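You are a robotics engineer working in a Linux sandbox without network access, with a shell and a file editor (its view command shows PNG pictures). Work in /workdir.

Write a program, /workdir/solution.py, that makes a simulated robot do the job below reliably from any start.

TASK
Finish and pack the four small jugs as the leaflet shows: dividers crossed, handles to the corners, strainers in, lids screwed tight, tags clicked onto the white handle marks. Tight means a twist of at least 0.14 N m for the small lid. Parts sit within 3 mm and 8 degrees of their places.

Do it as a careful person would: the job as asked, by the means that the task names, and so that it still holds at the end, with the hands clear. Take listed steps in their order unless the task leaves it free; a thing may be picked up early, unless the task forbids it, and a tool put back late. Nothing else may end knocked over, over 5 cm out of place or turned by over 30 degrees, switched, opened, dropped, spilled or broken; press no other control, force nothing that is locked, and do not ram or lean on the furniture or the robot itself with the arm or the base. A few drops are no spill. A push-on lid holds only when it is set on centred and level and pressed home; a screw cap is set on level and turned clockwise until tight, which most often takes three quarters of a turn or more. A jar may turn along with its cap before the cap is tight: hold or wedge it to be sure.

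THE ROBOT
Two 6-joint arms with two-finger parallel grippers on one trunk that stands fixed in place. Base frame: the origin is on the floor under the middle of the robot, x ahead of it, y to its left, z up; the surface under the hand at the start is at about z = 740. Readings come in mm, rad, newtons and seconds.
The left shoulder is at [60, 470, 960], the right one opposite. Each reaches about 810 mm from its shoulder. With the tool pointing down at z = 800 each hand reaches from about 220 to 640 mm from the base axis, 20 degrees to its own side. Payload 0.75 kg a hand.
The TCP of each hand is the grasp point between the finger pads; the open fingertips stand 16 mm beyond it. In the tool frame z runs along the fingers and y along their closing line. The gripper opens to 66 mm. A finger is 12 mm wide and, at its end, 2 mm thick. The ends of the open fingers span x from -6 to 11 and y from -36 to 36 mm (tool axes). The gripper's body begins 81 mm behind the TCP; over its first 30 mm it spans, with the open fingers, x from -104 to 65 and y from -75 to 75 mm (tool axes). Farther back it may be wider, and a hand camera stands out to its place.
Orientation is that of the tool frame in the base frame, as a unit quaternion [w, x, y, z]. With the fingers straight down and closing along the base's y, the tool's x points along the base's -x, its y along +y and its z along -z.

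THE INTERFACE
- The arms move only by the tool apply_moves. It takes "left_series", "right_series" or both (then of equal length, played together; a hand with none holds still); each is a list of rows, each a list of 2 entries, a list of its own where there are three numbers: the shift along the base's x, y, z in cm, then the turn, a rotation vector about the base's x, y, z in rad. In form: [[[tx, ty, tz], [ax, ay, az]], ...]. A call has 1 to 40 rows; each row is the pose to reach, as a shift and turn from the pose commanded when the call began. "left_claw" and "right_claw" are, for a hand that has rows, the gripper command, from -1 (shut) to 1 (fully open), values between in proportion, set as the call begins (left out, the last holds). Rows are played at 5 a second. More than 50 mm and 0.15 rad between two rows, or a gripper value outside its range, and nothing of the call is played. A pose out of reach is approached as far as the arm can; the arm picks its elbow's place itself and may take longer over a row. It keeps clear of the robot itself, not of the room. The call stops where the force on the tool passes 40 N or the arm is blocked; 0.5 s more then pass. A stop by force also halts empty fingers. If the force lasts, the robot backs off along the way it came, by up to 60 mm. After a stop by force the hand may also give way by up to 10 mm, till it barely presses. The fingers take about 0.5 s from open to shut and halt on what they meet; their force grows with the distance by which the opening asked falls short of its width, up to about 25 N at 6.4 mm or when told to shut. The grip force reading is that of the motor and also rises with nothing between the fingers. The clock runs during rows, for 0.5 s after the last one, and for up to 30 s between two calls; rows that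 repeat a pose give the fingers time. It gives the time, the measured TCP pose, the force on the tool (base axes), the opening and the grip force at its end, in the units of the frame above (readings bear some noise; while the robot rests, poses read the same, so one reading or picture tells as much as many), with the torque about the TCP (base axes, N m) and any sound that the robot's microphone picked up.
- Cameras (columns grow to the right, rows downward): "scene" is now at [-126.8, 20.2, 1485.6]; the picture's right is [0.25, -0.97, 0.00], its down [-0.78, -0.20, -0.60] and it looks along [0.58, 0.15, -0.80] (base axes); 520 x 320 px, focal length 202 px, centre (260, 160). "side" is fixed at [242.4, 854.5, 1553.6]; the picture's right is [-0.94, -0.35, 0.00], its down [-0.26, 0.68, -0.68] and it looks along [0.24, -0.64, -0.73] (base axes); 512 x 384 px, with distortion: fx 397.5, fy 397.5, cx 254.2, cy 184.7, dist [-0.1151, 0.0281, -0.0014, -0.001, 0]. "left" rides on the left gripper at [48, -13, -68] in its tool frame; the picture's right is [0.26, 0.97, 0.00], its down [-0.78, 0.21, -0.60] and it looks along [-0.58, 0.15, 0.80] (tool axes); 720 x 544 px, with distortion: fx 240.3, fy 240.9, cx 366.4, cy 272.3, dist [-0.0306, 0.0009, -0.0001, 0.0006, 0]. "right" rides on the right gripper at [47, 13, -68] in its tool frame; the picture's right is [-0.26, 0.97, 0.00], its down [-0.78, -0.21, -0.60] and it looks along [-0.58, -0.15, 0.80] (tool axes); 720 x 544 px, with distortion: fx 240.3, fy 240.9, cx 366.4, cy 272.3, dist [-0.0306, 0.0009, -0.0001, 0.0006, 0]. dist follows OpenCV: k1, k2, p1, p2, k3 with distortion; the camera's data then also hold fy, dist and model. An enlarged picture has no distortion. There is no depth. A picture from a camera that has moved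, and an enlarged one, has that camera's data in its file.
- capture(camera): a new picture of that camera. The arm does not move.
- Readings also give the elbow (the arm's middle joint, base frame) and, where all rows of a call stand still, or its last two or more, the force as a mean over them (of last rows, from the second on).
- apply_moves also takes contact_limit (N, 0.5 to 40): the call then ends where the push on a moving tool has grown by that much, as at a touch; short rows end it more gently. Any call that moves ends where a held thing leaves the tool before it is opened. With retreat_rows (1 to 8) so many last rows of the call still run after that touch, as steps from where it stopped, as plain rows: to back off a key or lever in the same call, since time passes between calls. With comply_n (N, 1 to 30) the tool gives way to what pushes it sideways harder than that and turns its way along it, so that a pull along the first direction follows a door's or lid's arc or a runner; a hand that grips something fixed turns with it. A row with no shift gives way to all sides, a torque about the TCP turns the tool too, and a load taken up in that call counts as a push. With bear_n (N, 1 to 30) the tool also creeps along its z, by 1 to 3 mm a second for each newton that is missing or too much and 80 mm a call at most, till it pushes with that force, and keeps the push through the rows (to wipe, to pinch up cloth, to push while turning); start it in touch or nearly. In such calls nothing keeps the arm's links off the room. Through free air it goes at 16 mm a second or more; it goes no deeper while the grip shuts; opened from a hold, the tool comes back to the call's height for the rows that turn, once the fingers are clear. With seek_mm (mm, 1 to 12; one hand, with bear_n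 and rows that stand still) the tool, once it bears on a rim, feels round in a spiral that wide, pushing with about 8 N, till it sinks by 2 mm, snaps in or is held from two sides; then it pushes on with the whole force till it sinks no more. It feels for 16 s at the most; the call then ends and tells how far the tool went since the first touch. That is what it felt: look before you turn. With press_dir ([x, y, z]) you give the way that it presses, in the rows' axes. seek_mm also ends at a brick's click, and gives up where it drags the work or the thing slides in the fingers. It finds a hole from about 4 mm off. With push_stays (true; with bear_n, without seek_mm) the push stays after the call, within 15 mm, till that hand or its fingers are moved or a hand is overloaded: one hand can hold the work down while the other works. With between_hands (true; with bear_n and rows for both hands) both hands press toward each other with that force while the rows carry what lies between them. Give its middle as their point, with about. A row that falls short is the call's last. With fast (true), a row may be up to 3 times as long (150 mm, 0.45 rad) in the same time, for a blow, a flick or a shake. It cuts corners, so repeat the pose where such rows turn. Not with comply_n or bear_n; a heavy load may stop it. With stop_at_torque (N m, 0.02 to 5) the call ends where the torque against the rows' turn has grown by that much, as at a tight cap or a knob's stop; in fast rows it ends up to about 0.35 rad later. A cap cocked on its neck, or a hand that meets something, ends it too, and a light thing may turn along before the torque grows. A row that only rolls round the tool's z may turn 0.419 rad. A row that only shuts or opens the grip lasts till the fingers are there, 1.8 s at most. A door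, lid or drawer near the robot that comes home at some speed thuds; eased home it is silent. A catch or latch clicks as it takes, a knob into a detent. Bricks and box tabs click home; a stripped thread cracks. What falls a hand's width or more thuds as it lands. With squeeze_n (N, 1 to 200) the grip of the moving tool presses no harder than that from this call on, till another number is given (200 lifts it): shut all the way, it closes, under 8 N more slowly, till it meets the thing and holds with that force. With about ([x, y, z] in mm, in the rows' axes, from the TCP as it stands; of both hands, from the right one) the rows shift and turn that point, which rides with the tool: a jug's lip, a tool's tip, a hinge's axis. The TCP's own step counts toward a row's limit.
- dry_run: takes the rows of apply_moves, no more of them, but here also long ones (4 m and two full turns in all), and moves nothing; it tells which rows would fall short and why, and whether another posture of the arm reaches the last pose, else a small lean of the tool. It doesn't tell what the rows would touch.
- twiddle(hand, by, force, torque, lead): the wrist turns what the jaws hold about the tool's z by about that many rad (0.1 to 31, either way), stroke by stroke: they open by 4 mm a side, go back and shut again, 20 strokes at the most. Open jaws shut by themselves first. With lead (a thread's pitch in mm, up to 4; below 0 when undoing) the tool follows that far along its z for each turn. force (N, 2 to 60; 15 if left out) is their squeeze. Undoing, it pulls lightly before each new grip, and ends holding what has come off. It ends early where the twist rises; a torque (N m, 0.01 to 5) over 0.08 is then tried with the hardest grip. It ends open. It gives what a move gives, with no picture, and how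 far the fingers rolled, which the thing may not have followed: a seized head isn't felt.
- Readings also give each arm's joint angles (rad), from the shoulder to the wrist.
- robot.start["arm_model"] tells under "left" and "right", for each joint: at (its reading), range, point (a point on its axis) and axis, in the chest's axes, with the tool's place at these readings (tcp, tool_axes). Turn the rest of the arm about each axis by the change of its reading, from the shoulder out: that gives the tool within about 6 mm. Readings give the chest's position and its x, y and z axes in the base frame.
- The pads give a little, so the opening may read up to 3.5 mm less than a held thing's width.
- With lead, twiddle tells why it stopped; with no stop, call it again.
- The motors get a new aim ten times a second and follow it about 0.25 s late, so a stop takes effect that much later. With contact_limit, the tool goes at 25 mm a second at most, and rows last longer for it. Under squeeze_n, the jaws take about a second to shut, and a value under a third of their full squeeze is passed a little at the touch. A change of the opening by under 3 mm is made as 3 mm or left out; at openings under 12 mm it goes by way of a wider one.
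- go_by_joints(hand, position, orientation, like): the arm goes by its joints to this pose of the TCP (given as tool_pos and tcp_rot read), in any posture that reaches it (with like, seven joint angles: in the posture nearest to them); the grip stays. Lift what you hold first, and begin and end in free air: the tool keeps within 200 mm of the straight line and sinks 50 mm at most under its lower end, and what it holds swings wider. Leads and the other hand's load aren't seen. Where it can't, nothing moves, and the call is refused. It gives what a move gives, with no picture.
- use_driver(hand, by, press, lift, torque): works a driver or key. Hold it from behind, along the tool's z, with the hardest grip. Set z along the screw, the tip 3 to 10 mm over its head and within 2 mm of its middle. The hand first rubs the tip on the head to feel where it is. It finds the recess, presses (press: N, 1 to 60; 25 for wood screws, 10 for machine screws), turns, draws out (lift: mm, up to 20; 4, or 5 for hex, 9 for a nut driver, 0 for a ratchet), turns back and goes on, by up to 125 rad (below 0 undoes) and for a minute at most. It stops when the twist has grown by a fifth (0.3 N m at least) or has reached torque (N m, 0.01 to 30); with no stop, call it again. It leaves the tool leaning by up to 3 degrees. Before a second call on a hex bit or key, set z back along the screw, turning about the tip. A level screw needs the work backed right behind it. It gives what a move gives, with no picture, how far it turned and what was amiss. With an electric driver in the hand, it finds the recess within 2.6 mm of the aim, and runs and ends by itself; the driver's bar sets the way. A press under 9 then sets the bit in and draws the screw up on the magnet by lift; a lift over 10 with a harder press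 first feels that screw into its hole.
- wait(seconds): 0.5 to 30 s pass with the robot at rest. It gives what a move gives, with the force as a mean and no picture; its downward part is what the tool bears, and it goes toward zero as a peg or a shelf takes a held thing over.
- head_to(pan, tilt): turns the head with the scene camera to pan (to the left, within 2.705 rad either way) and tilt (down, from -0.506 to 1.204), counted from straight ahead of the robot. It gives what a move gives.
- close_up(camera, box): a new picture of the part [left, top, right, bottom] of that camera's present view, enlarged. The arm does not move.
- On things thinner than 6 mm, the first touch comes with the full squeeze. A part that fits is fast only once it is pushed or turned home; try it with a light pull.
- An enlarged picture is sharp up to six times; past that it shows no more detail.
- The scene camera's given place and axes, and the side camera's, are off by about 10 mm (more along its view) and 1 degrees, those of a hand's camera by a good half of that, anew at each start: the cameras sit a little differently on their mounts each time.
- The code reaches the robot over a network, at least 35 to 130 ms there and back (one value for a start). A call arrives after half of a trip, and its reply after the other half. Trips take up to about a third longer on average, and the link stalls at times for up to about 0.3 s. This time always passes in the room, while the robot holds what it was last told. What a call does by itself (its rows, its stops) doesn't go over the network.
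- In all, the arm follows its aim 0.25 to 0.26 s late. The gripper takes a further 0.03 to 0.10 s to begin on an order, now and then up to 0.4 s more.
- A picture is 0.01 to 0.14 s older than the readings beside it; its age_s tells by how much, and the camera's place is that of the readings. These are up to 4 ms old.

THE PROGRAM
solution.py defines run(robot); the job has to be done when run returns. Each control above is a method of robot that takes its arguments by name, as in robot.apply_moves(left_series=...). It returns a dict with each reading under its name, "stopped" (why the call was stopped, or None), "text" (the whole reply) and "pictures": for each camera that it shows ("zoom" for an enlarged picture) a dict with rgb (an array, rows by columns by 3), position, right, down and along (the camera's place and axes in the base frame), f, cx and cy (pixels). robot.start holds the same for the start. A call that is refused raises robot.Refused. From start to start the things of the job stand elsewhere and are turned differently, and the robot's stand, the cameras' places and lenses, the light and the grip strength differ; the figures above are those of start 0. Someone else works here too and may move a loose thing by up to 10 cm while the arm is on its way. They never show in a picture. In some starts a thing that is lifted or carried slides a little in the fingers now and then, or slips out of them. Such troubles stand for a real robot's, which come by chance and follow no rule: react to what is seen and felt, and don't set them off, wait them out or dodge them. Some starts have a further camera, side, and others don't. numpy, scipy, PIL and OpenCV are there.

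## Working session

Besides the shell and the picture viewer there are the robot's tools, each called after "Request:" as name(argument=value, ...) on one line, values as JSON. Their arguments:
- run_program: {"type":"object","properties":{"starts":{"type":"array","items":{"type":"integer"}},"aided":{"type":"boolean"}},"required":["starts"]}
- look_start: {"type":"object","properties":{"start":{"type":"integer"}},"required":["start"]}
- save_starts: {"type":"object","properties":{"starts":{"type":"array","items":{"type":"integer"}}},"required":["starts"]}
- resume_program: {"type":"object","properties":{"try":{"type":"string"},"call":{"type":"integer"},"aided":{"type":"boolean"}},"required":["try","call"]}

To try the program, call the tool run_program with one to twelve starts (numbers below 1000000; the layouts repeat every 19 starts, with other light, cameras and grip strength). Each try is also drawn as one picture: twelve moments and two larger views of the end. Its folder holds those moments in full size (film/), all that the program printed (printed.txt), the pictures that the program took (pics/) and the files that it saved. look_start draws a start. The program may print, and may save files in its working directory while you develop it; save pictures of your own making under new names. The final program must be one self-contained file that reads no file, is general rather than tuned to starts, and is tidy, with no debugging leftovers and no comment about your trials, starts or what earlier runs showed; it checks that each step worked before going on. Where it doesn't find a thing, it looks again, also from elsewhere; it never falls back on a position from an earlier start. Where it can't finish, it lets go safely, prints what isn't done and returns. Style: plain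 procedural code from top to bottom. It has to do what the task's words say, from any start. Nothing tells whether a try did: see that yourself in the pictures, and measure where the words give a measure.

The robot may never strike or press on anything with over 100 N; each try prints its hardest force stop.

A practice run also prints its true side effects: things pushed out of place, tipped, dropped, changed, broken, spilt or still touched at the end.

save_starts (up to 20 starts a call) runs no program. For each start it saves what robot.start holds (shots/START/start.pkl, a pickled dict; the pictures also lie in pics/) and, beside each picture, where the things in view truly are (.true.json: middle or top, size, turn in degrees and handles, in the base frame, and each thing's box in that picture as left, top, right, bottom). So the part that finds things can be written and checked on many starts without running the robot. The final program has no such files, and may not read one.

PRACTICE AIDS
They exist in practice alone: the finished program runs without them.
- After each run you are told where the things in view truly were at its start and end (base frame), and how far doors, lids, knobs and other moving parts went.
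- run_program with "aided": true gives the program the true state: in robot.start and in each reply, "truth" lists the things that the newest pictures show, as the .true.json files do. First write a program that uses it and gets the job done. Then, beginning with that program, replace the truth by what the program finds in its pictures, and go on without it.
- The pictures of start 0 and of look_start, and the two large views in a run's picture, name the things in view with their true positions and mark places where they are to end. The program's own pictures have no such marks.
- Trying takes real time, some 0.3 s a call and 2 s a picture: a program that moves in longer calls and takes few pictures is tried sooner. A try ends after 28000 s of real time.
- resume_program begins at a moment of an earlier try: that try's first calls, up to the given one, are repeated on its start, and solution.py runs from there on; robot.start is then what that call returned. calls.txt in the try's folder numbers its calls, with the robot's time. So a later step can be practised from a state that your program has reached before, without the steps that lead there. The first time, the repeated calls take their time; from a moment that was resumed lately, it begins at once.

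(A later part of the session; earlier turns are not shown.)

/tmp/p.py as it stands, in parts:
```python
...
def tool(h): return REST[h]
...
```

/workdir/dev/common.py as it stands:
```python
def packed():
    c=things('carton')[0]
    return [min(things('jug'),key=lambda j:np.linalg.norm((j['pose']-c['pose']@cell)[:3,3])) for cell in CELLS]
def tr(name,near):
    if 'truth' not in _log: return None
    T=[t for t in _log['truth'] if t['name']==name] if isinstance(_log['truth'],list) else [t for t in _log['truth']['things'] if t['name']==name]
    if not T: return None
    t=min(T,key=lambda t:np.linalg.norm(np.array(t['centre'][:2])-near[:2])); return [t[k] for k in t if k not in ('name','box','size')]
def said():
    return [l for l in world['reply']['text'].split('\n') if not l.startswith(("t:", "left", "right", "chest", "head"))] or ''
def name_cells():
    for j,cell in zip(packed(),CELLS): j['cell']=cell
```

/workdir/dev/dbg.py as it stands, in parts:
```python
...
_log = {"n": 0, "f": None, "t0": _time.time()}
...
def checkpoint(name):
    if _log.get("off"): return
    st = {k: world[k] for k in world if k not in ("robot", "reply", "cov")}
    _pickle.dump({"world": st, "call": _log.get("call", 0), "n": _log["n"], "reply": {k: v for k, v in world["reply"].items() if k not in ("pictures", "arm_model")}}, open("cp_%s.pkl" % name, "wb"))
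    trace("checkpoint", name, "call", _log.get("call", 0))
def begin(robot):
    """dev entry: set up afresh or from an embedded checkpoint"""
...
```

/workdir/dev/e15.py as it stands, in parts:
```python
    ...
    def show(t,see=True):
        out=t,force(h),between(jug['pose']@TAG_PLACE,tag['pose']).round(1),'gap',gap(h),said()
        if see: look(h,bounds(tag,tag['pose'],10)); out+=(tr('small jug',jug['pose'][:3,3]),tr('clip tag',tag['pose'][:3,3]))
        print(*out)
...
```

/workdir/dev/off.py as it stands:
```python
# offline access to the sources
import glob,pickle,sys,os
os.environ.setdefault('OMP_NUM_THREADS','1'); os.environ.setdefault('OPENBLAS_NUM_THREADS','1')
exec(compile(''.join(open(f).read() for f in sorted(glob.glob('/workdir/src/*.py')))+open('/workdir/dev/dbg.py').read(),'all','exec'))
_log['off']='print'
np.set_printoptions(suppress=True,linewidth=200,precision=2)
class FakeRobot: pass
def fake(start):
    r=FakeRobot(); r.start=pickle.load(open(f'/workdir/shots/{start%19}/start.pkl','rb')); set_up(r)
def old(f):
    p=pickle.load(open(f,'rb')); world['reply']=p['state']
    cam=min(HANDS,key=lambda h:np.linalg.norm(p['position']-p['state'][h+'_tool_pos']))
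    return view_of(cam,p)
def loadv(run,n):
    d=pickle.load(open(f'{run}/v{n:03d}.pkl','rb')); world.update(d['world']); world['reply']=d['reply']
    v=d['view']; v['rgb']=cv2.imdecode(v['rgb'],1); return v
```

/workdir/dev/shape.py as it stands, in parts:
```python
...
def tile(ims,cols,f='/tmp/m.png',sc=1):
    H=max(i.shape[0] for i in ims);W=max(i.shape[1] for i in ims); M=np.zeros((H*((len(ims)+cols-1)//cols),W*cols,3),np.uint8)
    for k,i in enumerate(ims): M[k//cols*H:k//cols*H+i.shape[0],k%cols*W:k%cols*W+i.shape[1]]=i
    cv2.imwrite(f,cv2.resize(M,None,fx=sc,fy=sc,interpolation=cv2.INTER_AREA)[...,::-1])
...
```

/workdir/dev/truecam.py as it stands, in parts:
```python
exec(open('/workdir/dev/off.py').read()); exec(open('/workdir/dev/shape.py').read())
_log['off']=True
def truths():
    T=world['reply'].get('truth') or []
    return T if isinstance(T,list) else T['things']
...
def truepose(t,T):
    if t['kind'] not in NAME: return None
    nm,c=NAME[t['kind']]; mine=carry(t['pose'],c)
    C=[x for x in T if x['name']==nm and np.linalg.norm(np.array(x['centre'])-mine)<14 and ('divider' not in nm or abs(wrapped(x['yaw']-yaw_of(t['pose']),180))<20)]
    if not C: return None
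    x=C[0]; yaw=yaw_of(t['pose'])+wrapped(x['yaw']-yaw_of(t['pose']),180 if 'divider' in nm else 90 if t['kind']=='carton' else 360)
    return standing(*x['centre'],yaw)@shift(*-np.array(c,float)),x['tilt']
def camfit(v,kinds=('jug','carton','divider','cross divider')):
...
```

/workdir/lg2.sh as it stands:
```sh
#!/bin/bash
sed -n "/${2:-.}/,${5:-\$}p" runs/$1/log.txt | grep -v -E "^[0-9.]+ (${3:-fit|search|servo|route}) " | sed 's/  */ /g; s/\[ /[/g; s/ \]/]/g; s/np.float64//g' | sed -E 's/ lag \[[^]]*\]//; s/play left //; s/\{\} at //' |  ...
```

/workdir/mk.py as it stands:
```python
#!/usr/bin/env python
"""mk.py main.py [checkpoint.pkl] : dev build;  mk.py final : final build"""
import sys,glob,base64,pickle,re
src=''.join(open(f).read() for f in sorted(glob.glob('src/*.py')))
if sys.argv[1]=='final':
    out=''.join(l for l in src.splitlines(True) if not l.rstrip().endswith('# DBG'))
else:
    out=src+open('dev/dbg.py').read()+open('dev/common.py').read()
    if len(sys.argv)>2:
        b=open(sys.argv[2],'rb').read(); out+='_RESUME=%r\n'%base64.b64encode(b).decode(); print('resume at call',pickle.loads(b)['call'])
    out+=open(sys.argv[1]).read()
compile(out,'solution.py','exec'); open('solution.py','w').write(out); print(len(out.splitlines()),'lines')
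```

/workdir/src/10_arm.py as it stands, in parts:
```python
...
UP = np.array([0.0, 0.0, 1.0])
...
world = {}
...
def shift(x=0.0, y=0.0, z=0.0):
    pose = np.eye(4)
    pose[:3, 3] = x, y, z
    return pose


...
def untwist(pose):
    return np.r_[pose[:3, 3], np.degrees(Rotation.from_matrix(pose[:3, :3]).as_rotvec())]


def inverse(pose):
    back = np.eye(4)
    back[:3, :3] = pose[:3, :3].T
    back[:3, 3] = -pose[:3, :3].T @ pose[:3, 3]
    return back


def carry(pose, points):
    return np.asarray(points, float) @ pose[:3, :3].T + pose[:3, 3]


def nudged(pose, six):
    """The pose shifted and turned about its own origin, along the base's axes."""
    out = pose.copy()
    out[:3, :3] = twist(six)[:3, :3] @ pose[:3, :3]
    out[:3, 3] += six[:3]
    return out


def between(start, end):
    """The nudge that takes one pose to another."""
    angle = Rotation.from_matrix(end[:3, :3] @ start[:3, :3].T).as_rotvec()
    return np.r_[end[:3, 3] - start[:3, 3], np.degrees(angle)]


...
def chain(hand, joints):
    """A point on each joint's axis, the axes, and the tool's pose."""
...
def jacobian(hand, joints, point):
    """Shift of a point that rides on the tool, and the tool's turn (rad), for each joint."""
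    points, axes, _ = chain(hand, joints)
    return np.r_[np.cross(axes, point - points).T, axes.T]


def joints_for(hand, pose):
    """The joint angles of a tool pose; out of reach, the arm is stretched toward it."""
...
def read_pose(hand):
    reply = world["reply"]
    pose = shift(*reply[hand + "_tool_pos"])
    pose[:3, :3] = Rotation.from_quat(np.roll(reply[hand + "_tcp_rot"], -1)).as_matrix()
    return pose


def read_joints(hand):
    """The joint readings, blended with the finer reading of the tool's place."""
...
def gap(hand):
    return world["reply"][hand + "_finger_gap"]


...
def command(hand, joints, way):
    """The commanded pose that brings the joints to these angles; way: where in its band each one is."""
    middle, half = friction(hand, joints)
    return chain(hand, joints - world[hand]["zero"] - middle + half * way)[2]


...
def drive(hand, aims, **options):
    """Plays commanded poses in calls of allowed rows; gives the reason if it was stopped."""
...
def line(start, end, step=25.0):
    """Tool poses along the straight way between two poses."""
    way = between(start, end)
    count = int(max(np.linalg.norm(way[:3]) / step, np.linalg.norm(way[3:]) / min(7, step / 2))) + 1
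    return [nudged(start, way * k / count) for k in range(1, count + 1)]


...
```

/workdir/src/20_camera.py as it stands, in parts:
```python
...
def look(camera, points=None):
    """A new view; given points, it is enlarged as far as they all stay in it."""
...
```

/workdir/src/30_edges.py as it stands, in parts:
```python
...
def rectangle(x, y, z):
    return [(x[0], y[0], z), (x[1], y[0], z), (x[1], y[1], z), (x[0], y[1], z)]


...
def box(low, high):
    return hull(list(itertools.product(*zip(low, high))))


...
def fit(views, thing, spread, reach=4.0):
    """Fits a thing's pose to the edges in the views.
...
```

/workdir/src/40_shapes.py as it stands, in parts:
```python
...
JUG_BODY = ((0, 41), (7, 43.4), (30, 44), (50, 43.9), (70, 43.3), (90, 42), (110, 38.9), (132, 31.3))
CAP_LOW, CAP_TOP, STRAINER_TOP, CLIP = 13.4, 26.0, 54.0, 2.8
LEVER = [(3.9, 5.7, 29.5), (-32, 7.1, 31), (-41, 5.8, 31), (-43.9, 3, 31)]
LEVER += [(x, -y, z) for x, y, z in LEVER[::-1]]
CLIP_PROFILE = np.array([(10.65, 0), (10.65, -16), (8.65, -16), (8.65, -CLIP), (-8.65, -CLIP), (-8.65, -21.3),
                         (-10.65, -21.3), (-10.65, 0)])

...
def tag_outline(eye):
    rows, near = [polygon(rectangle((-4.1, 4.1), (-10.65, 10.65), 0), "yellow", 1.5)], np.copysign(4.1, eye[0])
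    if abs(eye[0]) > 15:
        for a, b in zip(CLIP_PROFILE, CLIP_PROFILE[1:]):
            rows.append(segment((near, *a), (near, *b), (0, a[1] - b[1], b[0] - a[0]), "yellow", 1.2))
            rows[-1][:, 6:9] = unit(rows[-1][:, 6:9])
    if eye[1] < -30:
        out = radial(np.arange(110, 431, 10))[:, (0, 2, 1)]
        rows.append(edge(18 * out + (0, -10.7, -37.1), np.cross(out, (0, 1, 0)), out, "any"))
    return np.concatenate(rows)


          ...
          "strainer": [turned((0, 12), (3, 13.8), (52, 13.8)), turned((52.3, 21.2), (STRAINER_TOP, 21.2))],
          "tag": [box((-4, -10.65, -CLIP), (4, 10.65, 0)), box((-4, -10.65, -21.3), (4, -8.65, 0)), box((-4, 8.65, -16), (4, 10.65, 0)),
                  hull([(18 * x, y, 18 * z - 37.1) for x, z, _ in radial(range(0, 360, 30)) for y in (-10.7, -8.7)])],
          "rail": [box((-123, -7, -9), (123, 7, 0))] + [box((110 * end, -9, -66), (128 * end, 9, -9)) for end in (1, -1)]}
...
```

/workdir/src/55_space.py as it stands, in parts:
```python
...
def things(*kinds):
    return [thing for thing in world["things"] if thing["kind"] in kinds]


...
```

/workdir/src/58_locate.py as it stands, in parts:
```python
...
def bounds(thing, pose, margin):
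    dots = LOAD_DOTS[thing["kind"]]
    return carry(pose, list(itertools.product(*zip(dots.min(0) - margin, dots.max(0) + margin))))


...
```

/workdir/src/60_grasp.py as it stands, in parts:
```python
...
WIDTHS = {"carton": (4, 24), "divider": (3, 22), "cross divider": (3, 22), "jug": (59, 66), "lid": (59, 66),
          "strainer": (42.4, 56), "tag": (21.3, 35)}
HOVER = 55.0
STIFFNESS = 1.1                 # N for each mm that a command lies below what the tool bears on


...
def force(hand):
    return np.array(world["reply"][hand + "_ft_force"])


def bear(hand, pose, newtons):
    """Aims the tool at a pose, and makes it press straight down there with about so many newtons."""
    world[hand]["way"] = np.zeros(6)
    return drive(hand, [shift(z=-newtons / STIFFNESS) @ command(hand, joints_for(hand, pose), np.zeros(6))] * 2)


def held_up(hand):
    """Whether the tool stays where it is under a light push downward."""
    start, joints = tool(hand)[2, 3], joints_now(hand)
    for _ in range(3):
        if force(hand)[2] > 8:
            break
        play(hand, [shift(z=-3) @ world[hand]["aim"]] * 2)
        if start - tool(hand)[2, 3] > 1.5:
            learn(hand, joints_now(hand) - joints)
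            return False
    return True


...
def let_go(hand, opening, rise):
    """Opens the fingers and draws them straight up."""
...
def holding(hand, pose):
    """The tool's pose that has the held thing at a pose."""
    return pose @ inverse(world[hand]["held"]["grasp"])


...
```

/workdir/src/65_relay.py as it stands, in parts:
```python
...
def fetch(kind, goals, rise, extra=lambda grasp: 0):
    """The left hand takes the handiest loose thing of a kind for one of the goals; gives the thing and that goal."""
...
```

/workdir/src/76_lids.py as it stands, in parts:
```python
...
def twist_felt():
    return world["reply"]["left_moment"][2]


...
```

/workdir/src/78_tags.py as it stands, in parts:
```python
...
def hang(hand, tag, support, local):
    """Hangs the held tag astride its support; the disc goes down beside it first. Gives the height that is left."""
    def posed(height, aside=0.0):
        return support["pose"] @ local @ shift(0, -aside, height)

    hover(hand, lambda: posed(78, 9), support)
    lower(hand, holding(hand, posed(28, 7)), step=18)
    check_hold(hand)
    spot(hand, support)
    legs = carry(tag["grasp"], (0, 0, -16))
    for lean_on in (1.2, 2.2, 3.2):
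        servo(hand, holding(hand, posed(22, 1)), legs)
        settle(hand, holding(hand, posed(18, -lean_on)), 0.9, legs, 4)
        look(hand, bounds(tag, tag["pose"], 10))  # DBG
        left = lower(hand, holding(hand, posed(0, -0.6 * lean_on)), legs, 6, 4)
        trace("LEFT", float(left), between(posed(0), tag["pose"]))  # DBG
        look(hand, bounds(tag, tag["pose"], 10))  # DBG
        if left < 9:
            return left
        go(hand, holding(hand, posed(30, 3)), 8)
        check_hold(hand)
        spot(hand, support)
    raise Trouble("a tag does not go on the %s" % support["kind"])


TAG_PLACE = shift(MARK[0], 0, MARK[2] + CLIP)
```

```bash
cd /workdir; python - <<'E'
import re
s=open('src/40_shapes.py').read()
s=s.replace("CAP_LOW, CAP_TOP, STRAINER_TOP, CLIP = 13.4, 26.0, 54.0, 2.8","CAP_LOW, CAP_TOP, STRAINER_TOP, CLIP = 13.4, 26.0, 54.0, 2.5")
s=s.replace("""CLIP_PROFILE = np.array([(10.65, 0), (10.65, -16), (8.65, -16), (8.65, -CLIP), (-8.65, -CLIP), (-8.65, -21.3),
                         (-10.65, -21.3), (-10.65, 0)])""","""CLIP_PROFILE = np.array([(9.7, 0), (9.7, -14.6), (7.9, -14.6), (7.9, -CLIP), (-7.9, -CLIP), (-7.9, -19.4),
                         (-9.7, -19.4), (-9.7, 0)])""")
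s=s.replace("""rectangle((-4.1, 4.1), (-10.65, 10.65), 0), "yellow", 1.5)], np.copysign(4.1, eye[0])""","""rectangle((-3.75, 3.75), (-9.7, 9.7), 0), "yellow", 1.5)], np.copysign(3.75, eye[0])""")
s=s.replace("""box((-4, -10.65, -CLIP), (4, 10.65, 0)), box((-4, -10.65, -21.3), (4, -8.65, 0)), box((-4, 8.65, -16), (4, 10.65, 0)),""","""box((-3.7, -9.7, -CLIP), (3.7, 9.7, 0)), box((-3.7, -9.7, -19.4), (3.7, -7.9, 0)), box((-3.7, 7.9, -14.6), (3.7, 9.7, 0)),""")
s=s.replace("(0, -10.7, -37.1)","(0, -10, -37.1)").replace("for y in (-10.7, -8.7)","for y in (-10, -8)")
open('src/40_shapes.py','w').write(s)
s=open('src/60_grasp.py').read().replace('"tag": (21.3, 35)','"tag": (20, 34)'); open('src/60_grasp.py','w').write(s)
E
python - <<'E'
exec(open('dev/truecam.py').read())
ims=[]
for n in (122,123,126,127,128,130,131):
    v=loadv('runs/035_start0',n); T=truths()
    jug=min(things('jug'),key=lambda j:np.linalg.norm(j['pose'][:2,3]-(430,140)))
    x,sd=camfit(v,('carton','divider','cross divider')+(('jug',) if n in(122,131) else ())); 
    if n not in (122,131): x=x0
    x0=x
    tag=[t for t in things('tag') if t['pose'][1,3]>-30][0]; world['left']['held']=None
    v['pose']=nudged(v['pose'],x); v['tools']['left']=v['pose']@inverse(world['left']['mount'])
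    tag['pose']=truepose(tag,T)[0]; jug['pose']=truepose(jug,T)[0]
    for k in range(3):
        nud,_,f=fit([v],tag,(3,3,3,3,3,3),3); tag['pose']=nudged(tag['pose'],nud)
        nud,_,fj=fit([v],jug,(3,3,.5,3,3,3),3); jug['pose']=nudged(jug['pose'],nud)
    print(n,'tag on jug',untwist(inverse(jug['pose']@TAG_PLACE)@tag['pose']),'c',carry(tag['pose'],(0,0,-27.5)),'jug',untwist(jug['pose']),f,fj)
    if n in (123,131): ims.append(show(v,[tag,jug],scale=2)[400:1050,350:1050])
tile(ims,2)
E
```

```text
n 288 mad px 0.992465423643589
122 tag on jug [-5.9  -0.34 24.03 -1.13 -1.38 -1.97] c [390.65 100.42 912.07] jug [431.43 141.38 743.62  -0.2   -0.29  45.08] 0.6829268292682927 0.8347107438016529
n 158 mad px 0.44713753402233125
123 tag on jug [-6.07  0.54 10.01 -2.06 -0.28 -2.39] c [391.05  97.47 897.84] jug [431.35 140.56 743.61   0.45  -0.24  45.67] 0.7195121951219512 0.8888888888888888
n 166 mad px 0.41939026206731794
126 tag on jug [-5.11  0.95  8.79 -2.4  -0.63 -1.14] c [392.42  95.67 896.69] jug [431.38 140.6  744.29   1.51  -0.43  45.81] 0.7108433734939759 0.84
n 172 mad px 0.41718399703502657
127 tag on jug [-5.88  0.8   7.58 -4.93  1.31 -3.07] c [391.59  93.08 894.88] jug [432.22 140.41 744.11   1.59  -0.87  45.24] 0.7386363636363636 0.7311827956989247
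n 169 mad px 0.4711304140090942
128 tag on jug [-4.88  0.96  6.01 -3.44  0.07 -0.9 ] c [392.49  94.29 893.42] jug [432.94 140.11 744.41   1.79  -0.99  44.85] 0.6987951807228916 0.7659574468085106
n 176 mad px 0.45887315571308135
130 tag on jug [-5.49  1.02  5.35 -6.78  1.59 -1.82] c [393.53  91.02 892.69] jug [435.07 140.24 745.03   2.74  -1.32  43.2 ] 0.7619047619047619 0.7472527472527473
n 199 mad px 0.7875212369859218
131 tag on jug [-6.53 -0.7   5.72 -1.18  1.84  0.24] c [392.58 100.79 894.88] jug [434.14 140.24 743.72  -0.67   0.62  43.25] 0.7755102040816326 0.8469387755102041
```

View /tmp/m.png

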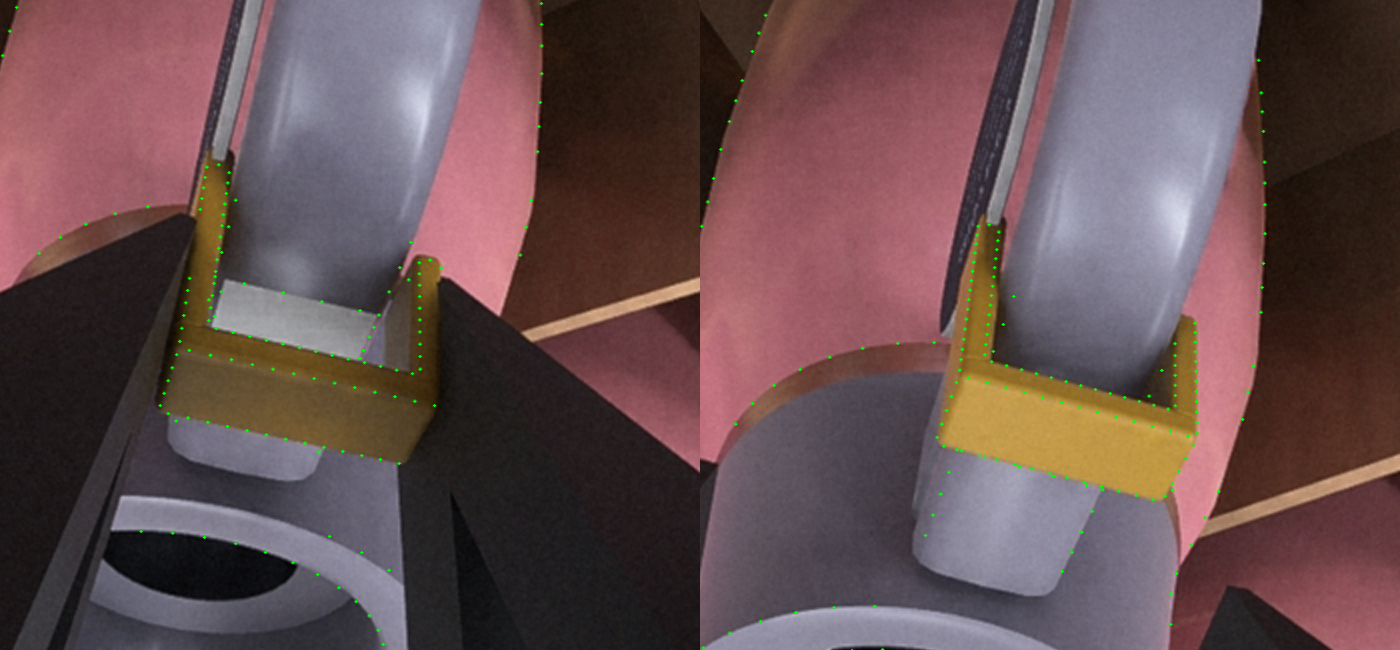

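```bash
cd /workdir; python - <<'E'
exec(open('dev/truecam.py').read())
ims=[]
for n in (116,117):
    v=loadv('runs/035_start0',n)
    ims.append(v['rgb'].copy())
    print(things('rail')[0]['pose'][:3,3],[t['pose'][:3,3] for t in things('tag')], v['pose'][:3,3])
tile(ims,2)
E
ls runs/012_start0 | head -50 | tr '\n' ' '; ls pics | head
```

```text
[456.  -96.  805.5] [array([460., -16., 808.]), array([458., -70., 808.]), array([ 458., -124.,  808.]), array([ 458., -180.,  808.])] [446.24  54.21 925.42]
[456.  -96.  805.5] [array([456.62, -17.  , 808.35]), array([458., -70., 808.]), array([ 458., -124.,  808.]), array([ 458., -180.,  808.])] [441.39  54.35 894.  ]
calls.txt cp_stock.pkl film film.png log.txt pics printed.txt solution.py v001.pkl v002.pkl v003.pkl v004.pkl v005.pkl v006.pkl v007.pkl v008.pkl v009.pkl v010.pkl v011.pkl v012.pkl v013.pkl v014.pkl v015.pkl 
```

View /tmp/m.png

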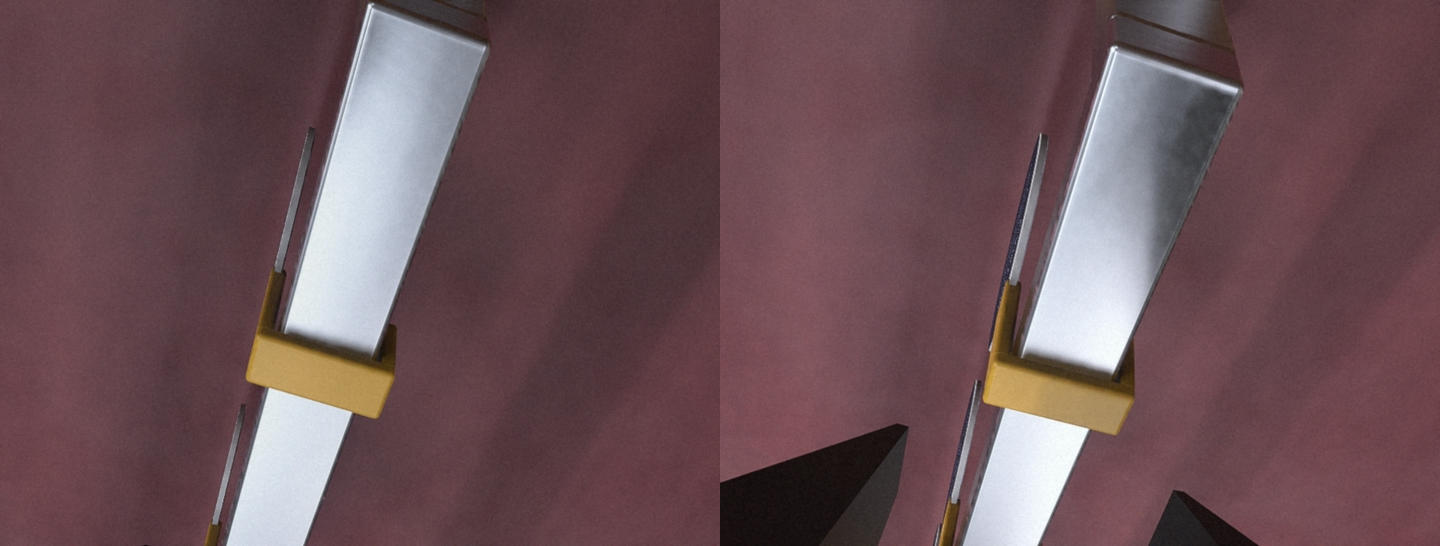

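```bash
cd /workdir; python - <<'E'
exec(open('dev/off.py').read())
_log['off']=True
R=[]
for f in glob.glob('runs/0[23]*/v*.pkl'):
    d=pickle.load(open(f,'rb')); world.update(d['world']); world['reply']=d['reply']
    h='left'
    if 'left_ft_force' not in d['reply']: continue
    q=read_joints(h); lag=q-joints_for(h,world[h]['aim'])
    P,A,T=chain(h,q); J=jacobian(h,q,T[:3,3]); W=np.r_[force(h)/1000,d['reply']['left_moment']]
    out=np.cross(A[1],UP); m=0.83*P[2]+0.57*P[3]+0.6*carry(T,(-15,0,-90))
    R.append(np.r_[np.degrees(lag),J.T@W,9.81e-3*(m-2*P[1])@out, force(h)[2]])
R=np.unique(np.array(R).round(5),axis=0); print(len(R))
import matplotlib; matplotlib.use('Agg'); import matplotlib.pyplot as plt
fig,ax=plt.subplots(2,3,figsize=(13,7))
for j in range(6):
    ok=np.abs(R[:,j])<8
    A=np.c_[R[ok,6+j],R[ok,12],np.ones(ok.sum())]; c=np.linalg.lstsq(A,R[ok,j],rcond=None)[0]; print(j,'deg/Nm, per load, const',c.round(3).tolist(),'res',(A@c-R[ok,j]).std())
    ax.flat[j].scatter(R[ok,6+j],R[ok,j],c=R[ok,12],s=8)
plt.savefig('/tmp/m.png',dpi=80)
E
```

```text
207Traceback (most recent call last):
  File "<stdin>", line 13, in <module>
ModuleNotFoundError: No module named 'matplotlib'
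```

View /tmp/m.png

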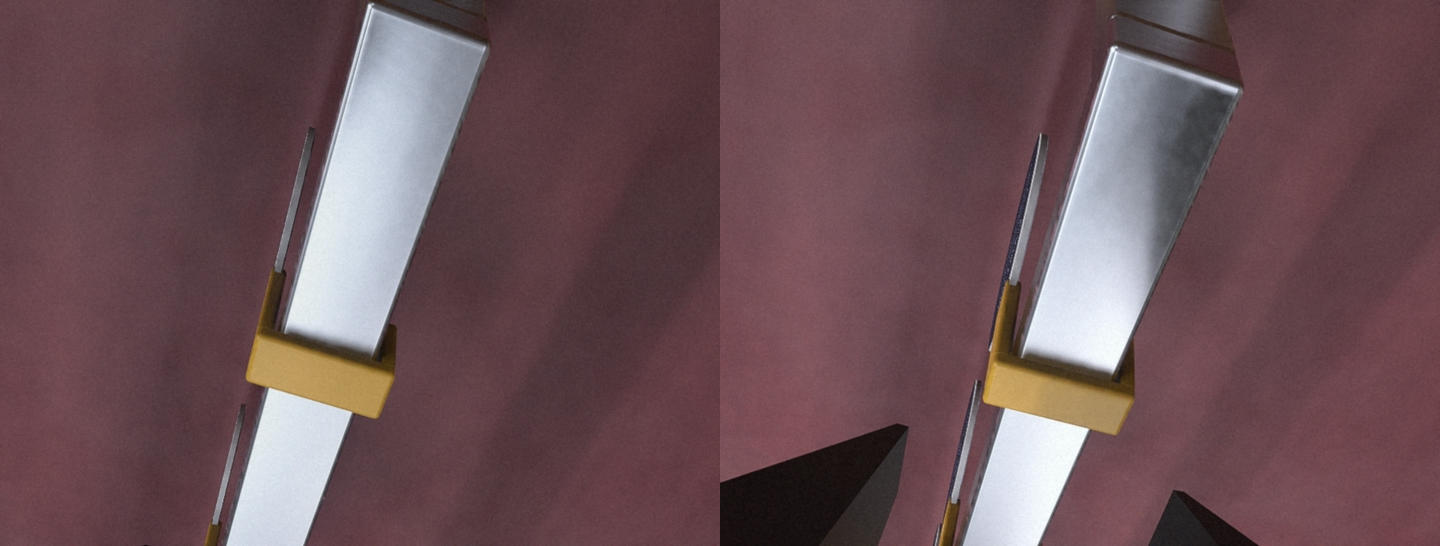

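```bash
cd /workdir; python - <<'E'
exec(open('dev/off.py').read())
_log['off']=True
R=[]
for f in glob.glob('runs/0[23]*/v*.pkl'):
    d=pickle.load(open(f,'rb')); world.update(d['world']); world['reply']=d['reply']
    h='left'
    if 'left_ft_force' not in d['reply']: continue
    q=read_joints(h); lag=q-joints_for(h,world[h]['aim'])
    P,A,T=chain(h,q); J=jacobian(h,q,T[:3,3]); W=np.r_[force(h)/1000,d['reply']['left_moment']]
    out=np.cross(A[1],UP); m=0.83*P[2]+0.57*P[3]+0.6*carry(T,(-15,0,-90))
    R.append(np.r_[np.degrees(lag),J.T@W,9.81e-3*(m-2*P[1])@out, force(h)[2]])
R=np.unique(np.array(R).round(5),axis=0); print(len(R))
for j in range(6):
    ok=np.abs(R[:,j])<8
    A=np.c_[R[ok,6+j],R[ok,12],np.ones(ok.sum())]; c=np.linalg.lstsq(A,R[ok,j],rcond=None)[0]; print(j,'deg/Nm, per load, const',c.round(3).tolist(),'res',(A@c-R[ok,j]).std().round(3),'range',R[ok,6+j].min(),R[ok,6+j].max())
print(R[R[:,13]>8])
E
```

```text
207
0 deg/Nm, per load, const [0.228, -0.051, 0.46] res 0.325 range -1.54978 1.3961
1 deg/Nm, per load, const [0.208, 0.109, 0.196] res 0.743 range -11.35318 3.39655
2 deg/Nm, per load, const [0.012, -0.114, -0.319] res 1.074 range -6.40642 4.60093
3 deg/Nm, per load, const [1.617, 0.089, -0.892] res 0.691 range -0.63386 0.62991
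4 deg/Nm, per load, const [0.185, 0.152, 0.27] res 1.052 range -3.72383 3.03111
5 deg/Nm, per load, const [5.916, -0.033, 0.242] res 0.461 range -0.65077 0.18218
[[ -0.9   -1.7   -1.07   1.08   1.23   0.5   -1.55 -11.35  -6.41   0.45   0.65   0.18   7.57  23.8 ]
 [ -0.9   -1.46  -0.57   1.     0.77   0.15  -1.05  -9.25  -5.49   0.49   0.33   0.13   7.57  19.4 ]
 [ -0.79  -1.01  -0.54   0.93   0.77  -0.02  -0.64  -6.85  -4.72   0.37  -0.29   0.02   7.59  14.2 ]
 [ -0.77  -1.29  -1.01   1.     1.14   0.19  -0.95  -9.05  -4.7    0.37   0.77   0.13   7.32  19.2 ]
 [ -0.72  -0.99  -0.84   0.9    1.01   0.01  -0.81  -8.01  -5.1    0.36  -0.07   0.02   7.32  16.7 ]
 [ -0.67  -0.69  -0.57   0.77   0.85  -0.12  -0.97  -6.61  -4.53   0.18  -0.32   0.03   7.33  13.7 ]
 [ -0.65  -0.33  -0.46   0.69   0.76  -0.3   -0.67  -5.29  -4.27   0.24  -0.78   0.03   7.34  10.8 ]
 [ -0.65  -0.54  -0.45   0.82   0.71   0.06  -1.07  -6.29  -4.85   0.2   -0.72   0.01   7.6   12.9 ]
 [ -0.53   0.    -0.67   0.63   0.82   0.02  -0.75  -4.6   -4.11   0.24  -1.    -0.01   7.35   9.3 ]
 [ -0.51  -0.04  -0.39   0.85   0.68   0.16  -1.3   -4.58  -4.22   0.05  -1.1    0.05   7.62   9.3 ]
 [ -0.46  -0.04   0.2    0.6    0.27  -0.68   0.02  -3.6   -2.7    0.12  -0.15  -0.07   7.87   8.1 ]
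 [ -0.29   0.39  -0.16   0.46   0.42  -0.76   0.33  -3.46  -3.52   0.27  -0.83  -0.03   7.77   8.1 ]
 [ -0.27   1.43  -2.98   0.54   3.35  -3.73   0.06  -4.5   -3.08   0.04  -0.4   -0.48   7.87   8.8 ]
 [ -0.26  -0.16  -0.93   1.04   0.88  -1.36   0.77  -6.5   -5.18  -0.12  -0.97  -0.05   7.83  13.3 ]
 [ -0.13   0.56  -3.     0.51   3.29  -3.31   0.21  -4.34  -0.56  -0.22   1.61  -0.41   7.84   8.3 ]
 [ -0.12   1.44  -3.07   0.24   3.49  -1.42  -0.4   -4.97  -4.15  -0.14  -0.93  -0.11   7.89  10.1 ]
 [ -0.07   1.27  -2.68   0.6    2.9   -4.14   0.74  -5.72  -4.23  -0.1   -0.73  -0.58   7.86  11.3 ]
 [ -0.04   0.8   -3.42   0.32   3.77  -0.82  -0.05  -6.33  -2.13  -0.19   1.54  -0.06   7.85  12.9 ]
 [  0.07   1.27  -2.9   -0.28   3.41  -0.74   0.19  -3.96  -2.     0.03   0.6   -0.08   7.91   8.7 ]
 [  0.08   0.74  -3.38   0.03   3.78  -4.38   0.54  -5.64  -1.81  -0.31   1.27  -0.62   7.86  11.1 ]]
```

```bash
cd /workdir
python - <<'E'
s=open('src/60_grasp.py').read()
s=s.replace('''STIFFNESS = 1.1                 # N for each mm that a command lies below what the tool bears on
''','''GIVE = np.radians([0.3, 0.25, 0.3, 1.3, 0.3, 0])        # of each joint, for a load of 1 N m
''')
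old=s[s.index("def bear("):s.index("def held_up")]
new='''def bear(hand, pose, push, point=(0, 0, 0)):
    """Aims the tool at a pose, and strains its soft joints so that a point of it pushes with about that force (N)."""
    joints = joints_for(hand, pose)
    strain = GIVE * (jacobian(hand, joints, carry(pose, point))[:3].T @ push) / 1000
    world[hand]["way"] = np.zeros(6)
    aim = command(hand, joints + strain, np.zeros(6))
    return drive(hand, line(world[hand]["aim"], aim, 8) + [aim])


'''
s=s.replace(old,new); open('src/60_grasp.py','w').write(s)
s=open('src/78_tags.py').read().replace("(0, 0, -16))","(0, 0, -14))"); open('src/78_tags.py','w').write(s)
E
cat > dev/e15.py <<'E'
def run(robot):
    begin(robot); h='left'; name_cells()
    jug=packed()[2]
    def show(t,see=True):
        q=read_joints(h); W=np.r_[force(h)/1000,world['reply']['left_moment']]
        out=t,force(h),between(jug['pose']@TAG_PLACE,tag['pose']).round(1),'gap',gap(h),said(),'lag',np.degrees(q-joints_for(h,world[h]['aim'])).round(2),'tau',(jacobian(h,q,read_pose(h)[:3,3]).T@W).round(2)
        if see: look(h,bounds(tag,tag['pose'],10)); out+=(tr('small jug',jug['pose'][:3,3]),tr('clip tag',tag['pose'][:3,3]))
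        print(*out)
    tag,_=fetch('tag',lambda:[jug['pose']@TAG_PLACE@shift(z=12)],20)
    checkpoint('tagheld')
    print('left',hang(h,tag,jug,TAG_PLACE)); show('hung')
    checkpoint('hung')
    P=holding(h,jug['pose']@TAG_PLACE)
    for n in (3,6,10,14,18,22,26,30):
        bear(h,shift(z=tool(h)[2,3]-P[2,3])@P,-n*UP); s=said(); show(n)
        if 'click' in str(s): break
    bear(h,tool(h),0*UP); show('eased')
    let_go(h,35,50); show('end')
E
python mk.py dev/e15.py runs/028_start0/cp_str.pkl
```

```text
resume at call 464
2011 lines
```

Request:
resume_program(try="028_start0", call=464, aided=true)

```text
start 0: the program ran to its end; ended at 698 s after 65 calls; force stops 0; side effects: none; picture: runs/036_start0/film.png
truly, at the start (base frame, mm): display carton middle [489.0, 194.0, 790.0], turned -90.0 degrees; card divider middle [535.0, -90.0, 785.0], turned -90.0 degrees; card divider middle [618.0, -72.0, 785.0], turned -99.0 degrees; small jug middle [383.0, 412.0, 826.0], turned -2.0 degrees; tea strainer middle [404.0, 26.0, 767.0], turned -86.0 degrees; small jug middle [353.0, 533.0, 826.0], turned -5.0 degrees; tea strainer middle [407.0, -57.0, 767.0], turned -103.0 degrees; small jug middle [566.0, 418.0, 826.0], turned 19.0 degrees; tea strainer middle [412.0, -131.0, 767.0], turned -92.0 degrees; small jug middle [632.0, 583.0, 826.0], turned -9.0 degrees; tea strainer middle [515.0, -258.0, 767.0], turned -88.0 degrees; small lid middle [311.0, 36.0, 756.0], turned 38.0 degrees; clip tag middle [460.0, -14.0, 780.0], turned -90.0 degrees; small lid middle [311.0, -52.0, 756.0], turned 32.0 degrees; clip tag middle [460.0, -68.0, 780.0], turned -90.0 degrees; small lid middle [312.0, -141.0, 756.0], turned 43.0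 degrees
truly, at the end (base frame, mm): display carton middle [484.0, 194.0, 790.0], turned -91.0 degrees; card divider middle [485.0, 192.0, 789.0], turned -91.0 degrees; card divider middle [485.0, 193.0, 789.0], turned -1.0 degrees; small jug middle [550.0, 121.0, 830.0], turned 135.0 degrees; small jug middle [412.0, 133.0, 830.0], turned 46.0 degrees; tea strainer middle [536.0, 247.0, 876.0], turned -174.0 degrees; small jug middle [552.0, 261.0, 830.0], turned -136.0 degrees; tea strainer middle [427.0, 147.0, 876.0], turned -17.0 degrees; small jug middle [416.0, 263.0, 830.0], turned -46.0 degrees; tea strainer middle [431.0, 248.0, 876.0], turned -46.0 degrees; small lid middle [293.0, 95.0, 756.0], turned 40.0 degrees; clip tag middle [390.0, 110.0, 889.0], turned 45.0 degrees; small lid middle [311.0, -52.0, 756.0], turned 32.0 degrees; clip tag middle [460.0, -68.0, 780.0], turned -90.0 degrees; small lid middle [312.0, -141.0, 756.0], turned 43.0 degrees; clip tag middle [460.0, -122.0, 780.0], turned -90.0 degrees
.6  0.  -0.2  0.1] gap 18.6  lag [-0.51 -1.99 -0.11  1.44 -0.07 -0.28] tau [ 0.03 -8.38 -2.86  0.6   1.7   0.02] [[414.0, 126.0, 830.0], 44.0, 1, [743.0, 917.0]] [[390.0, 102.0, 888.0], 43.0, 3, [860.0, 917.0]]
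6 [-3.1  2.  20.3] [-0.7  0.1 -2.8 -0.  -0.1  0.1] gap 18.6  lag [-0.5  -2.36 -0.37  1.46  0.02 -0.25] tau [-0.48 -9.72 -4.79  0.56  0.88  0.02] [[414.0, 126.0, 830.0], 44.0, 1, [743.0, 917.0]] [[390.0, 102.0, 888.0], 43.0, 3, [860.0, 917.0]]
10 [-4.3  2.3 24. ] [-0.9 -0.4 -2.8  0.3  0.1  0.2] gap 18.6  lag [-0.55 -2.55 -1.27  1.63  0.62 -0.24] tau [ -0.85 -11.71  -5.78   0.49   0.9    0.02] [[414.0, 126.0, 830.0], 44.0, 1, [743.0, 918.0]] [[389.0, 102.0, 888.0], 43.0, 2, [860.0, 916.0]]
14 [-2.6  3.6 24.9] [-1.2 -0.1 -5.3  0.2  0.2  0.3] gap 18.6  lag [-0.54 -3.02 -1.18  1.81  0.15 -0.41] tau [  0.23 -12.23  -6.13   0.9    0.81  -0.02] [[414.0, 126.0, 830.0], 44.0, 1, [743.0, 918.0]] [[390.0, 103.0, 888.0], 43.0, 0, [860.0, 916.0]]
18 [-1.4 -0.3 29. ] [-1.3  0.3 -7.3  0.2  0.3  0.6] gap 18.6  lag [-0.46 -3.51 -1.62  1.84  0.37 -0.57] tau [ -0.71 -14.37  -8.28   0.76   0.1    0.06] [[413.0, 126.0, 830.0], 44.0, 1, [743.0, 918.0]] [[390.0, 103.0, 888.0], 44.0, 1, [860.0, 916.0]]
22 [ 0.5 -4.5 32.2] [ -2.6  -0.9 -12.6   0.1   0.6   0.8] gap 19.1  lag [-0.55 -3.68 -1.89  1.78  0.17 -0.82] tau [-1.340e+00 -1.608e+01 -1.029e+01  6.100e-01 -6.600e-01  1.000e-02] [[412.0, 127.0, 830.0], 46.0, 2, [742.0, 919.0]] [[388.0, 102.0, 888.0], 45.0, 2, [860.0, 916.0]]
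26 [ 3.4 -2.7 29.1] [ -3.4   0.  -24.9   0.2   1.    1.3] gap 16.6  lag [-0.44 -3.71 -1.66  1.72 -0.48 -1.27] tau [  0.32 -15.1   -9.95   1.14  -1.19  -0.08] [[412.0, 128.0, 831.0], 46.0, 3, [741.0, 920.0]] [[387.0, 104.0, 888.0], 45.0, 3, [859.0, 916.0]]
30 [ 6.4 -6.3 30.7] [ -3.3   1.4 -39.8   0.5   1.4   1.9] gap 13.8  lag [-0.28 -3.77 -2.18  1.73 -0.18 -1.58] tau [  0.35 -16.03 -11.41   1.31  -1.77  -0.19] [[411.0, 130.0, 831.0], 46.0, 3, [742.0, 919.0]] [[387.0, 106.0, 888.0], 45.0, 3, [859.0, 916.0]]
eased [ 0.5 -1.4 11.3] [ -2.6   1.  -39.9   0.2   1.1   2.6] gap 13.6  lag [-0.39 -1.5  -0.09  1.13 -0.08 -0.8 ] tau [-0.28 -5.93 -3.82  0.24 -0.47 -0.05] [[411.0, 130.0, 831.0], 45.0, 3, [742.0, 920.0]] [[387.0, 106.0, 888.0], 44.0, 3, [859.0, 917.0]]
end [ 1.  -2.4 -4.5] [ -2.6   1.  -39.9  -0.    0.    2.6] gap 34.5  lag [-0.34  1.56  0.27  0.97  0.14 -0.24] tau [-0.5   1.87  0.37 -0.13 -0.75  0.04] [[412.0, 133.0, 830.0], 46.0, 0, [744.0, 916.0]] [[390.0, 110.0, 889.0], 45.0, 0, [861.0, 916.0]]
```

```bash
cd /workdir; head -c 1500 runs/036_start0/printed.txt; echo; ./lg2.sh 036_start0 'PICK' 'fit|search|servo|route' 200 'checkpoint hung/+0' 2>/dev/null | head -5;  ./lg2.sh 036_start0 'PICK' 'fit|search|servo|route|view' 260 | head -48
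```

```text
left -2.380725009983621
hung [-0.3 -0.5 10.6] [ 0.4  2.  -2.4 -0.2 -0.2 -0.1] gap 18.6  lag [-0.52 -0.68 -0.44  1.19  0.04  0.02] tau [-0.33 -5.21 -3.12  0.39 -0.02  0.05] [[415.0, 127.0, 830.0], 43.0, 0, [744.0, 916.0]] [[391.0, 104.0, 888.0], 42.0, 3, [860.0, 917.0]]
3 [-5.6  6.3 17.7] [-0.2  0.1 -2.6  0.  -0.2  0.1] gap 18.6  lag [-0.51 -1.99 -0.11  1.44 -0.07 -0.28] tau [ 0.03 -8.38 -2.86  0.6   1.7   0.02] [[414.0, 126.0, 830.0], 44.0, 1, [743.0, 917.0]] [[390.0, 102.0, 888.0], 43.0, 3, [860.0, 917.0]]
6 [-3.1  2.  20.3] [-0.7  0.1 -2.8 -0.  -0.1  0.1] gap 18.6  lag [-0.5  -2.36 -0.37  1.46  0.02 -0.25] tau [-0.48 -9.72 -4.79  0.56  0.88  0.02] [[414.0, 126.0, 830.0], 44.0, 1, [743.0, 917.0]] [[390.0, 102.0, 888.0], 43.0, 3, [860.0, 917.0]]
10 [-4.3  2.3 24. ] [-0.9 -0.4 -2.8  0.3  0.1  0.2] gap 18.6  lag [-0.55 -2.55 -1.27  1.63  0.62 -0.24] tau [ -0.85 -11.71  -5.78   0.49   0.9    0.02] [[414.0, 126.0, 830.0], 44.0, 1, [743.0, 918.0]] [[389.0, 102.0, 888.0], 43.0, 2, [860.0, 916.0]]
14 [-2.6  3.6 24.9] [-1.2 -0.1 -5.3  0.2  0.2  0.3] gap 18.6  lag [-0.54 -3.02 -1.18  1.81  0.15 -0.41] tau [  0.23 -12.23  -6.13   0.9    0.81  -0.02] [[414.0, 126.0, 830.0], 44.0, 1, [743.0, 918.0]] [[390.0, 103.0, 888.0], 43.0, 0, [860.0, 916.0]]
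18 [-1.4 -0.3 29. ] [-1.3  0.3 -7.3  0.2  0.3  0.6] gap 18.6  lag [-0.46 -3.51 -1.62  1.84  0.37 -0.57] tau [ -0.71 -14.37  -8.28   0.76   0.1    0.06] [[413.0, 126.0, 830.0], 44.0, 1, [743.0, 918.0]] [[390.0, 103.0, 888.0], 44.0, 1, [860.0, 91
635.0 PICK left tag 7.68 [-0.02 0. 7.48] lean 16.00 yaw 180.00
640.5 20 {'left_claw': 0.030303030303030276} at [458.99 -15.07 876.67] F [-4.5, 4.9, 1.3] M [0.18, 0.09, -0.05] gap 33.80 0.10 
640.5 match tag [455.68 -17.1 808.07] -90.92 0.00 by [-4.32 -1.1 0.07 -0. -0. -0.92] found 0.70 0.70
642.1 4 [454.49 -14.45 845.35] F [14.3, -14.2, -2.1] M [0.15, 0.06, -0.04] gap 33.80 0.00 
642.1 match tag [455.33 -17.8 808.16] -90.32 0.00 by [-0.35 -0.7 0.09 -0. -0. 0.6] found 0.51 0.49
644.0 5 [454.01 -18.42 839.21] F [2.0, -2.1, 2.8] M [0.12, 0.12, -0.06] gap 33.80 0.10 
645.0 2 [454.51 -18.07 833.54] F [-10.8, 10.3, 0.4] M [-0.18, -0.08, 0.06] gap 33.80 0.00 
646.1 3 [456.15 -17.38 824.49] F [-6.7, 6.5, 1.0] M [0.08, 0.13, -0.03] gap 33.80 0.10 
647.3 3 [456.2 -18.34 814.78] F [-10.3, 11.0, 1.0] M [0.04, -0.1, 0.01] gap 33.80 0.00 
647.3 AT tag [0.87 -0.55 -0.86 0.31 0.18 -0.15]
648.9 4 {'left_claw': (-1.0)} at [456.95 -19.27 814.49] F [5.4, -5.2, 4.2] M [0.2, 0.0, -0.06] gap 20.20 24.90 
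650.4 5 [456.27 -19.41 851.22] F [0.9, -1.1, -3.4] M [-0.17, -0.02, 0.02] gap 18.40 25.00 
650.4 checkpoint tagheld call 474
656.3 26 [399.88 95.92 1005.04] F [7.1, -9.4, 1.4] M [-0.2, -0.05, -0.06] gap 18.20 25.00 
656.3 hold tag pose [398.31 95.77 1000.03] 44.34 tilt 4.92 found 0.77
656.3 match jug [428.64 139.7 746.56] 44.14 0.18 by [0. -0.65 0.11 -0.16 -0.1 -0.46] found 0.70 0.71
658.6 4 [398.71 99.32 988.28] F [8.4, -10.7, 2.0] M [0.2, -0.01, 0.05] gap 18.20 24.50 
660.0 4 [397.6 100.75 968.78] F [8.4, -10.7, 0.7] M [0.2, 0.01, 0.05] gap 18.20 25.20 
661.4 4 [398.01 98.22 955.43] F [7.7, -8.3, 0.0] M [0.19, 0.02, 0.02] gap 18.20 25.20 
662.3 2 [397.26 98.53 954.8] F [5.3, -7.4, 0.3] M [0.03, -0.09, -0.03] gap 18.20 25.00 
663.3 2 [396.54 99.26 951.9] F [7.0, -8.7, 1.1] M [0.17, 0.07, 0.02] gap 18.20 25.20 
663.3 hold tag pose [394.99 98.81 947.44] 44.53 tilt 0.50 found 0.81
663.3 match jug [428.83 139.68 746.79] 43.96 0.10 by [0.2 -0.02 0.23 -0.09 -0.04 -0.18] found 0.75 0.74
665.4 3 [393.55 103.4 942.66] F [7.0, -9.8, 0.2] M [0.16, 0.04, 0.01] gap 18.20 24.70 
666.3 2 [392.9 104.14 941.56] F [7.8, -10.5, -0.4] M [0.17, 0.13, -0.01] gap 18.20 24.90 
667.4 2 [391.67 106.3 936.38] F [4.4, -5.4, -1.2] M [0.04, -0.01, 0.03] gap 18.20 25.00 
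668.7 4 [392.62 104.52 933.71] F [-0.7, 0.7, 4.5] M [0.01, 0.12, 0.0] gap 18.20 24.90 
669.7 2 [392.28 104.09 933.67] F [-4.3, 5.0, 9.4] M [-0.09, 0.0, -0.02] gap 18.20 25.00 
670.5 1 [391.99 104.37 933.83] F [-1.0, 0.7, 5.2] M [0.06, 0.09, 0.04] gap 18.20 25.10 
670.5 LEFT 10.27 [-1.16 0.25 10.41 -0.28 -0.46 -0.39]
672.0 4 [395.85 101.29 953.14] F [-7.0, 8.5, -1.3] M [-0.11, -0.18, -0.06] gap 18.20 25.50 
672.0 hold tag pose [394.13 100.89 948.67] 43.76 tilt 0.83 found 0.82
672.0 match jug [428.04 139.66 746.98] 42.88 0.11 by [-0.8 -0.02 0.18 -0.1 -0.05 -1.08] found 0.75 0.74
673.9 2 [393.7 103.4 941.31] F [7.6, -9.6, 0.4] M [0.19, 0.06, 0.04] gap 18.20 24.40 
674.9 2 [391.46 106.26 941.99] F [7.4, -9.6, -0.8] M [0.11, 0.18, 0.07] gap 18.20 25.50 
675.8 2 [390.23 107.26 941.37] F [7.7, -9.9, -0.3] M [0.08, 0.14, 0.04] gap 18.20 24.70 
676.9 2 [389.78 106.38 935.95] F [6.9, -9.0, 0.4] M [0.08, 0.18, 0.0] gap 18.20 24.70 
678.2 4 [389.63 106.18 932.03] F [-4.0, 5.4, 3.5] M [0.09, 0.02, 0.03] gap 18.20 25.10 
679.1 2 [389.62 103.87 931.18] F [-5.0, 4.7, 8.0] M [0.2, 0.09, 0.01] gap 18.40 25.00 
680.1 2 [390.34 102.73 928.13] F [-1.4, 0.9, 7.1] M [0.2, 0.1, 0.02] gap 18.60 24.90 
681.1 2 [390.67 104.46 922.77] F [-0.4, 0.1, 8.6] M [-0.05, 0.0, -0.04] gap 18.60 24.30 
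682.0 2 [390.99 105.77 921.55] F [1.8, -4.9, 12.0] M [0.28, 0.14, -0.02] gap 18.60 24.70 ['heard: snap']
683.0 2 [392.04 106.77 921.3] F [-0.3, -0.5, 10.6] M [0.08, -0.14, -0.06] gap 18.60 24.70 
683.0 LEFT -2.38 [0.39 1.98 -2.39 -0.17 -0.25 -0.09]
683.0 checkpoint hung call 508
684.3 3 [391.43 104.89 921.09] F [-5.6, 6.3, 17.7] M [0.06, -0.2, -0.04] gap 18.60 25.10 
685.3 2 [390.96 104.91 920.84] F [-3.1, 2.0, 20.3] M [0.17, -0.11, -0.02] gap 18.60 25.00 
686.4 2 [390.83 104.37 920.86] F [-4.3, 2.3, 24.0] M [-0.02, -0.22, -0.05] gap 18.60 25.00 
```

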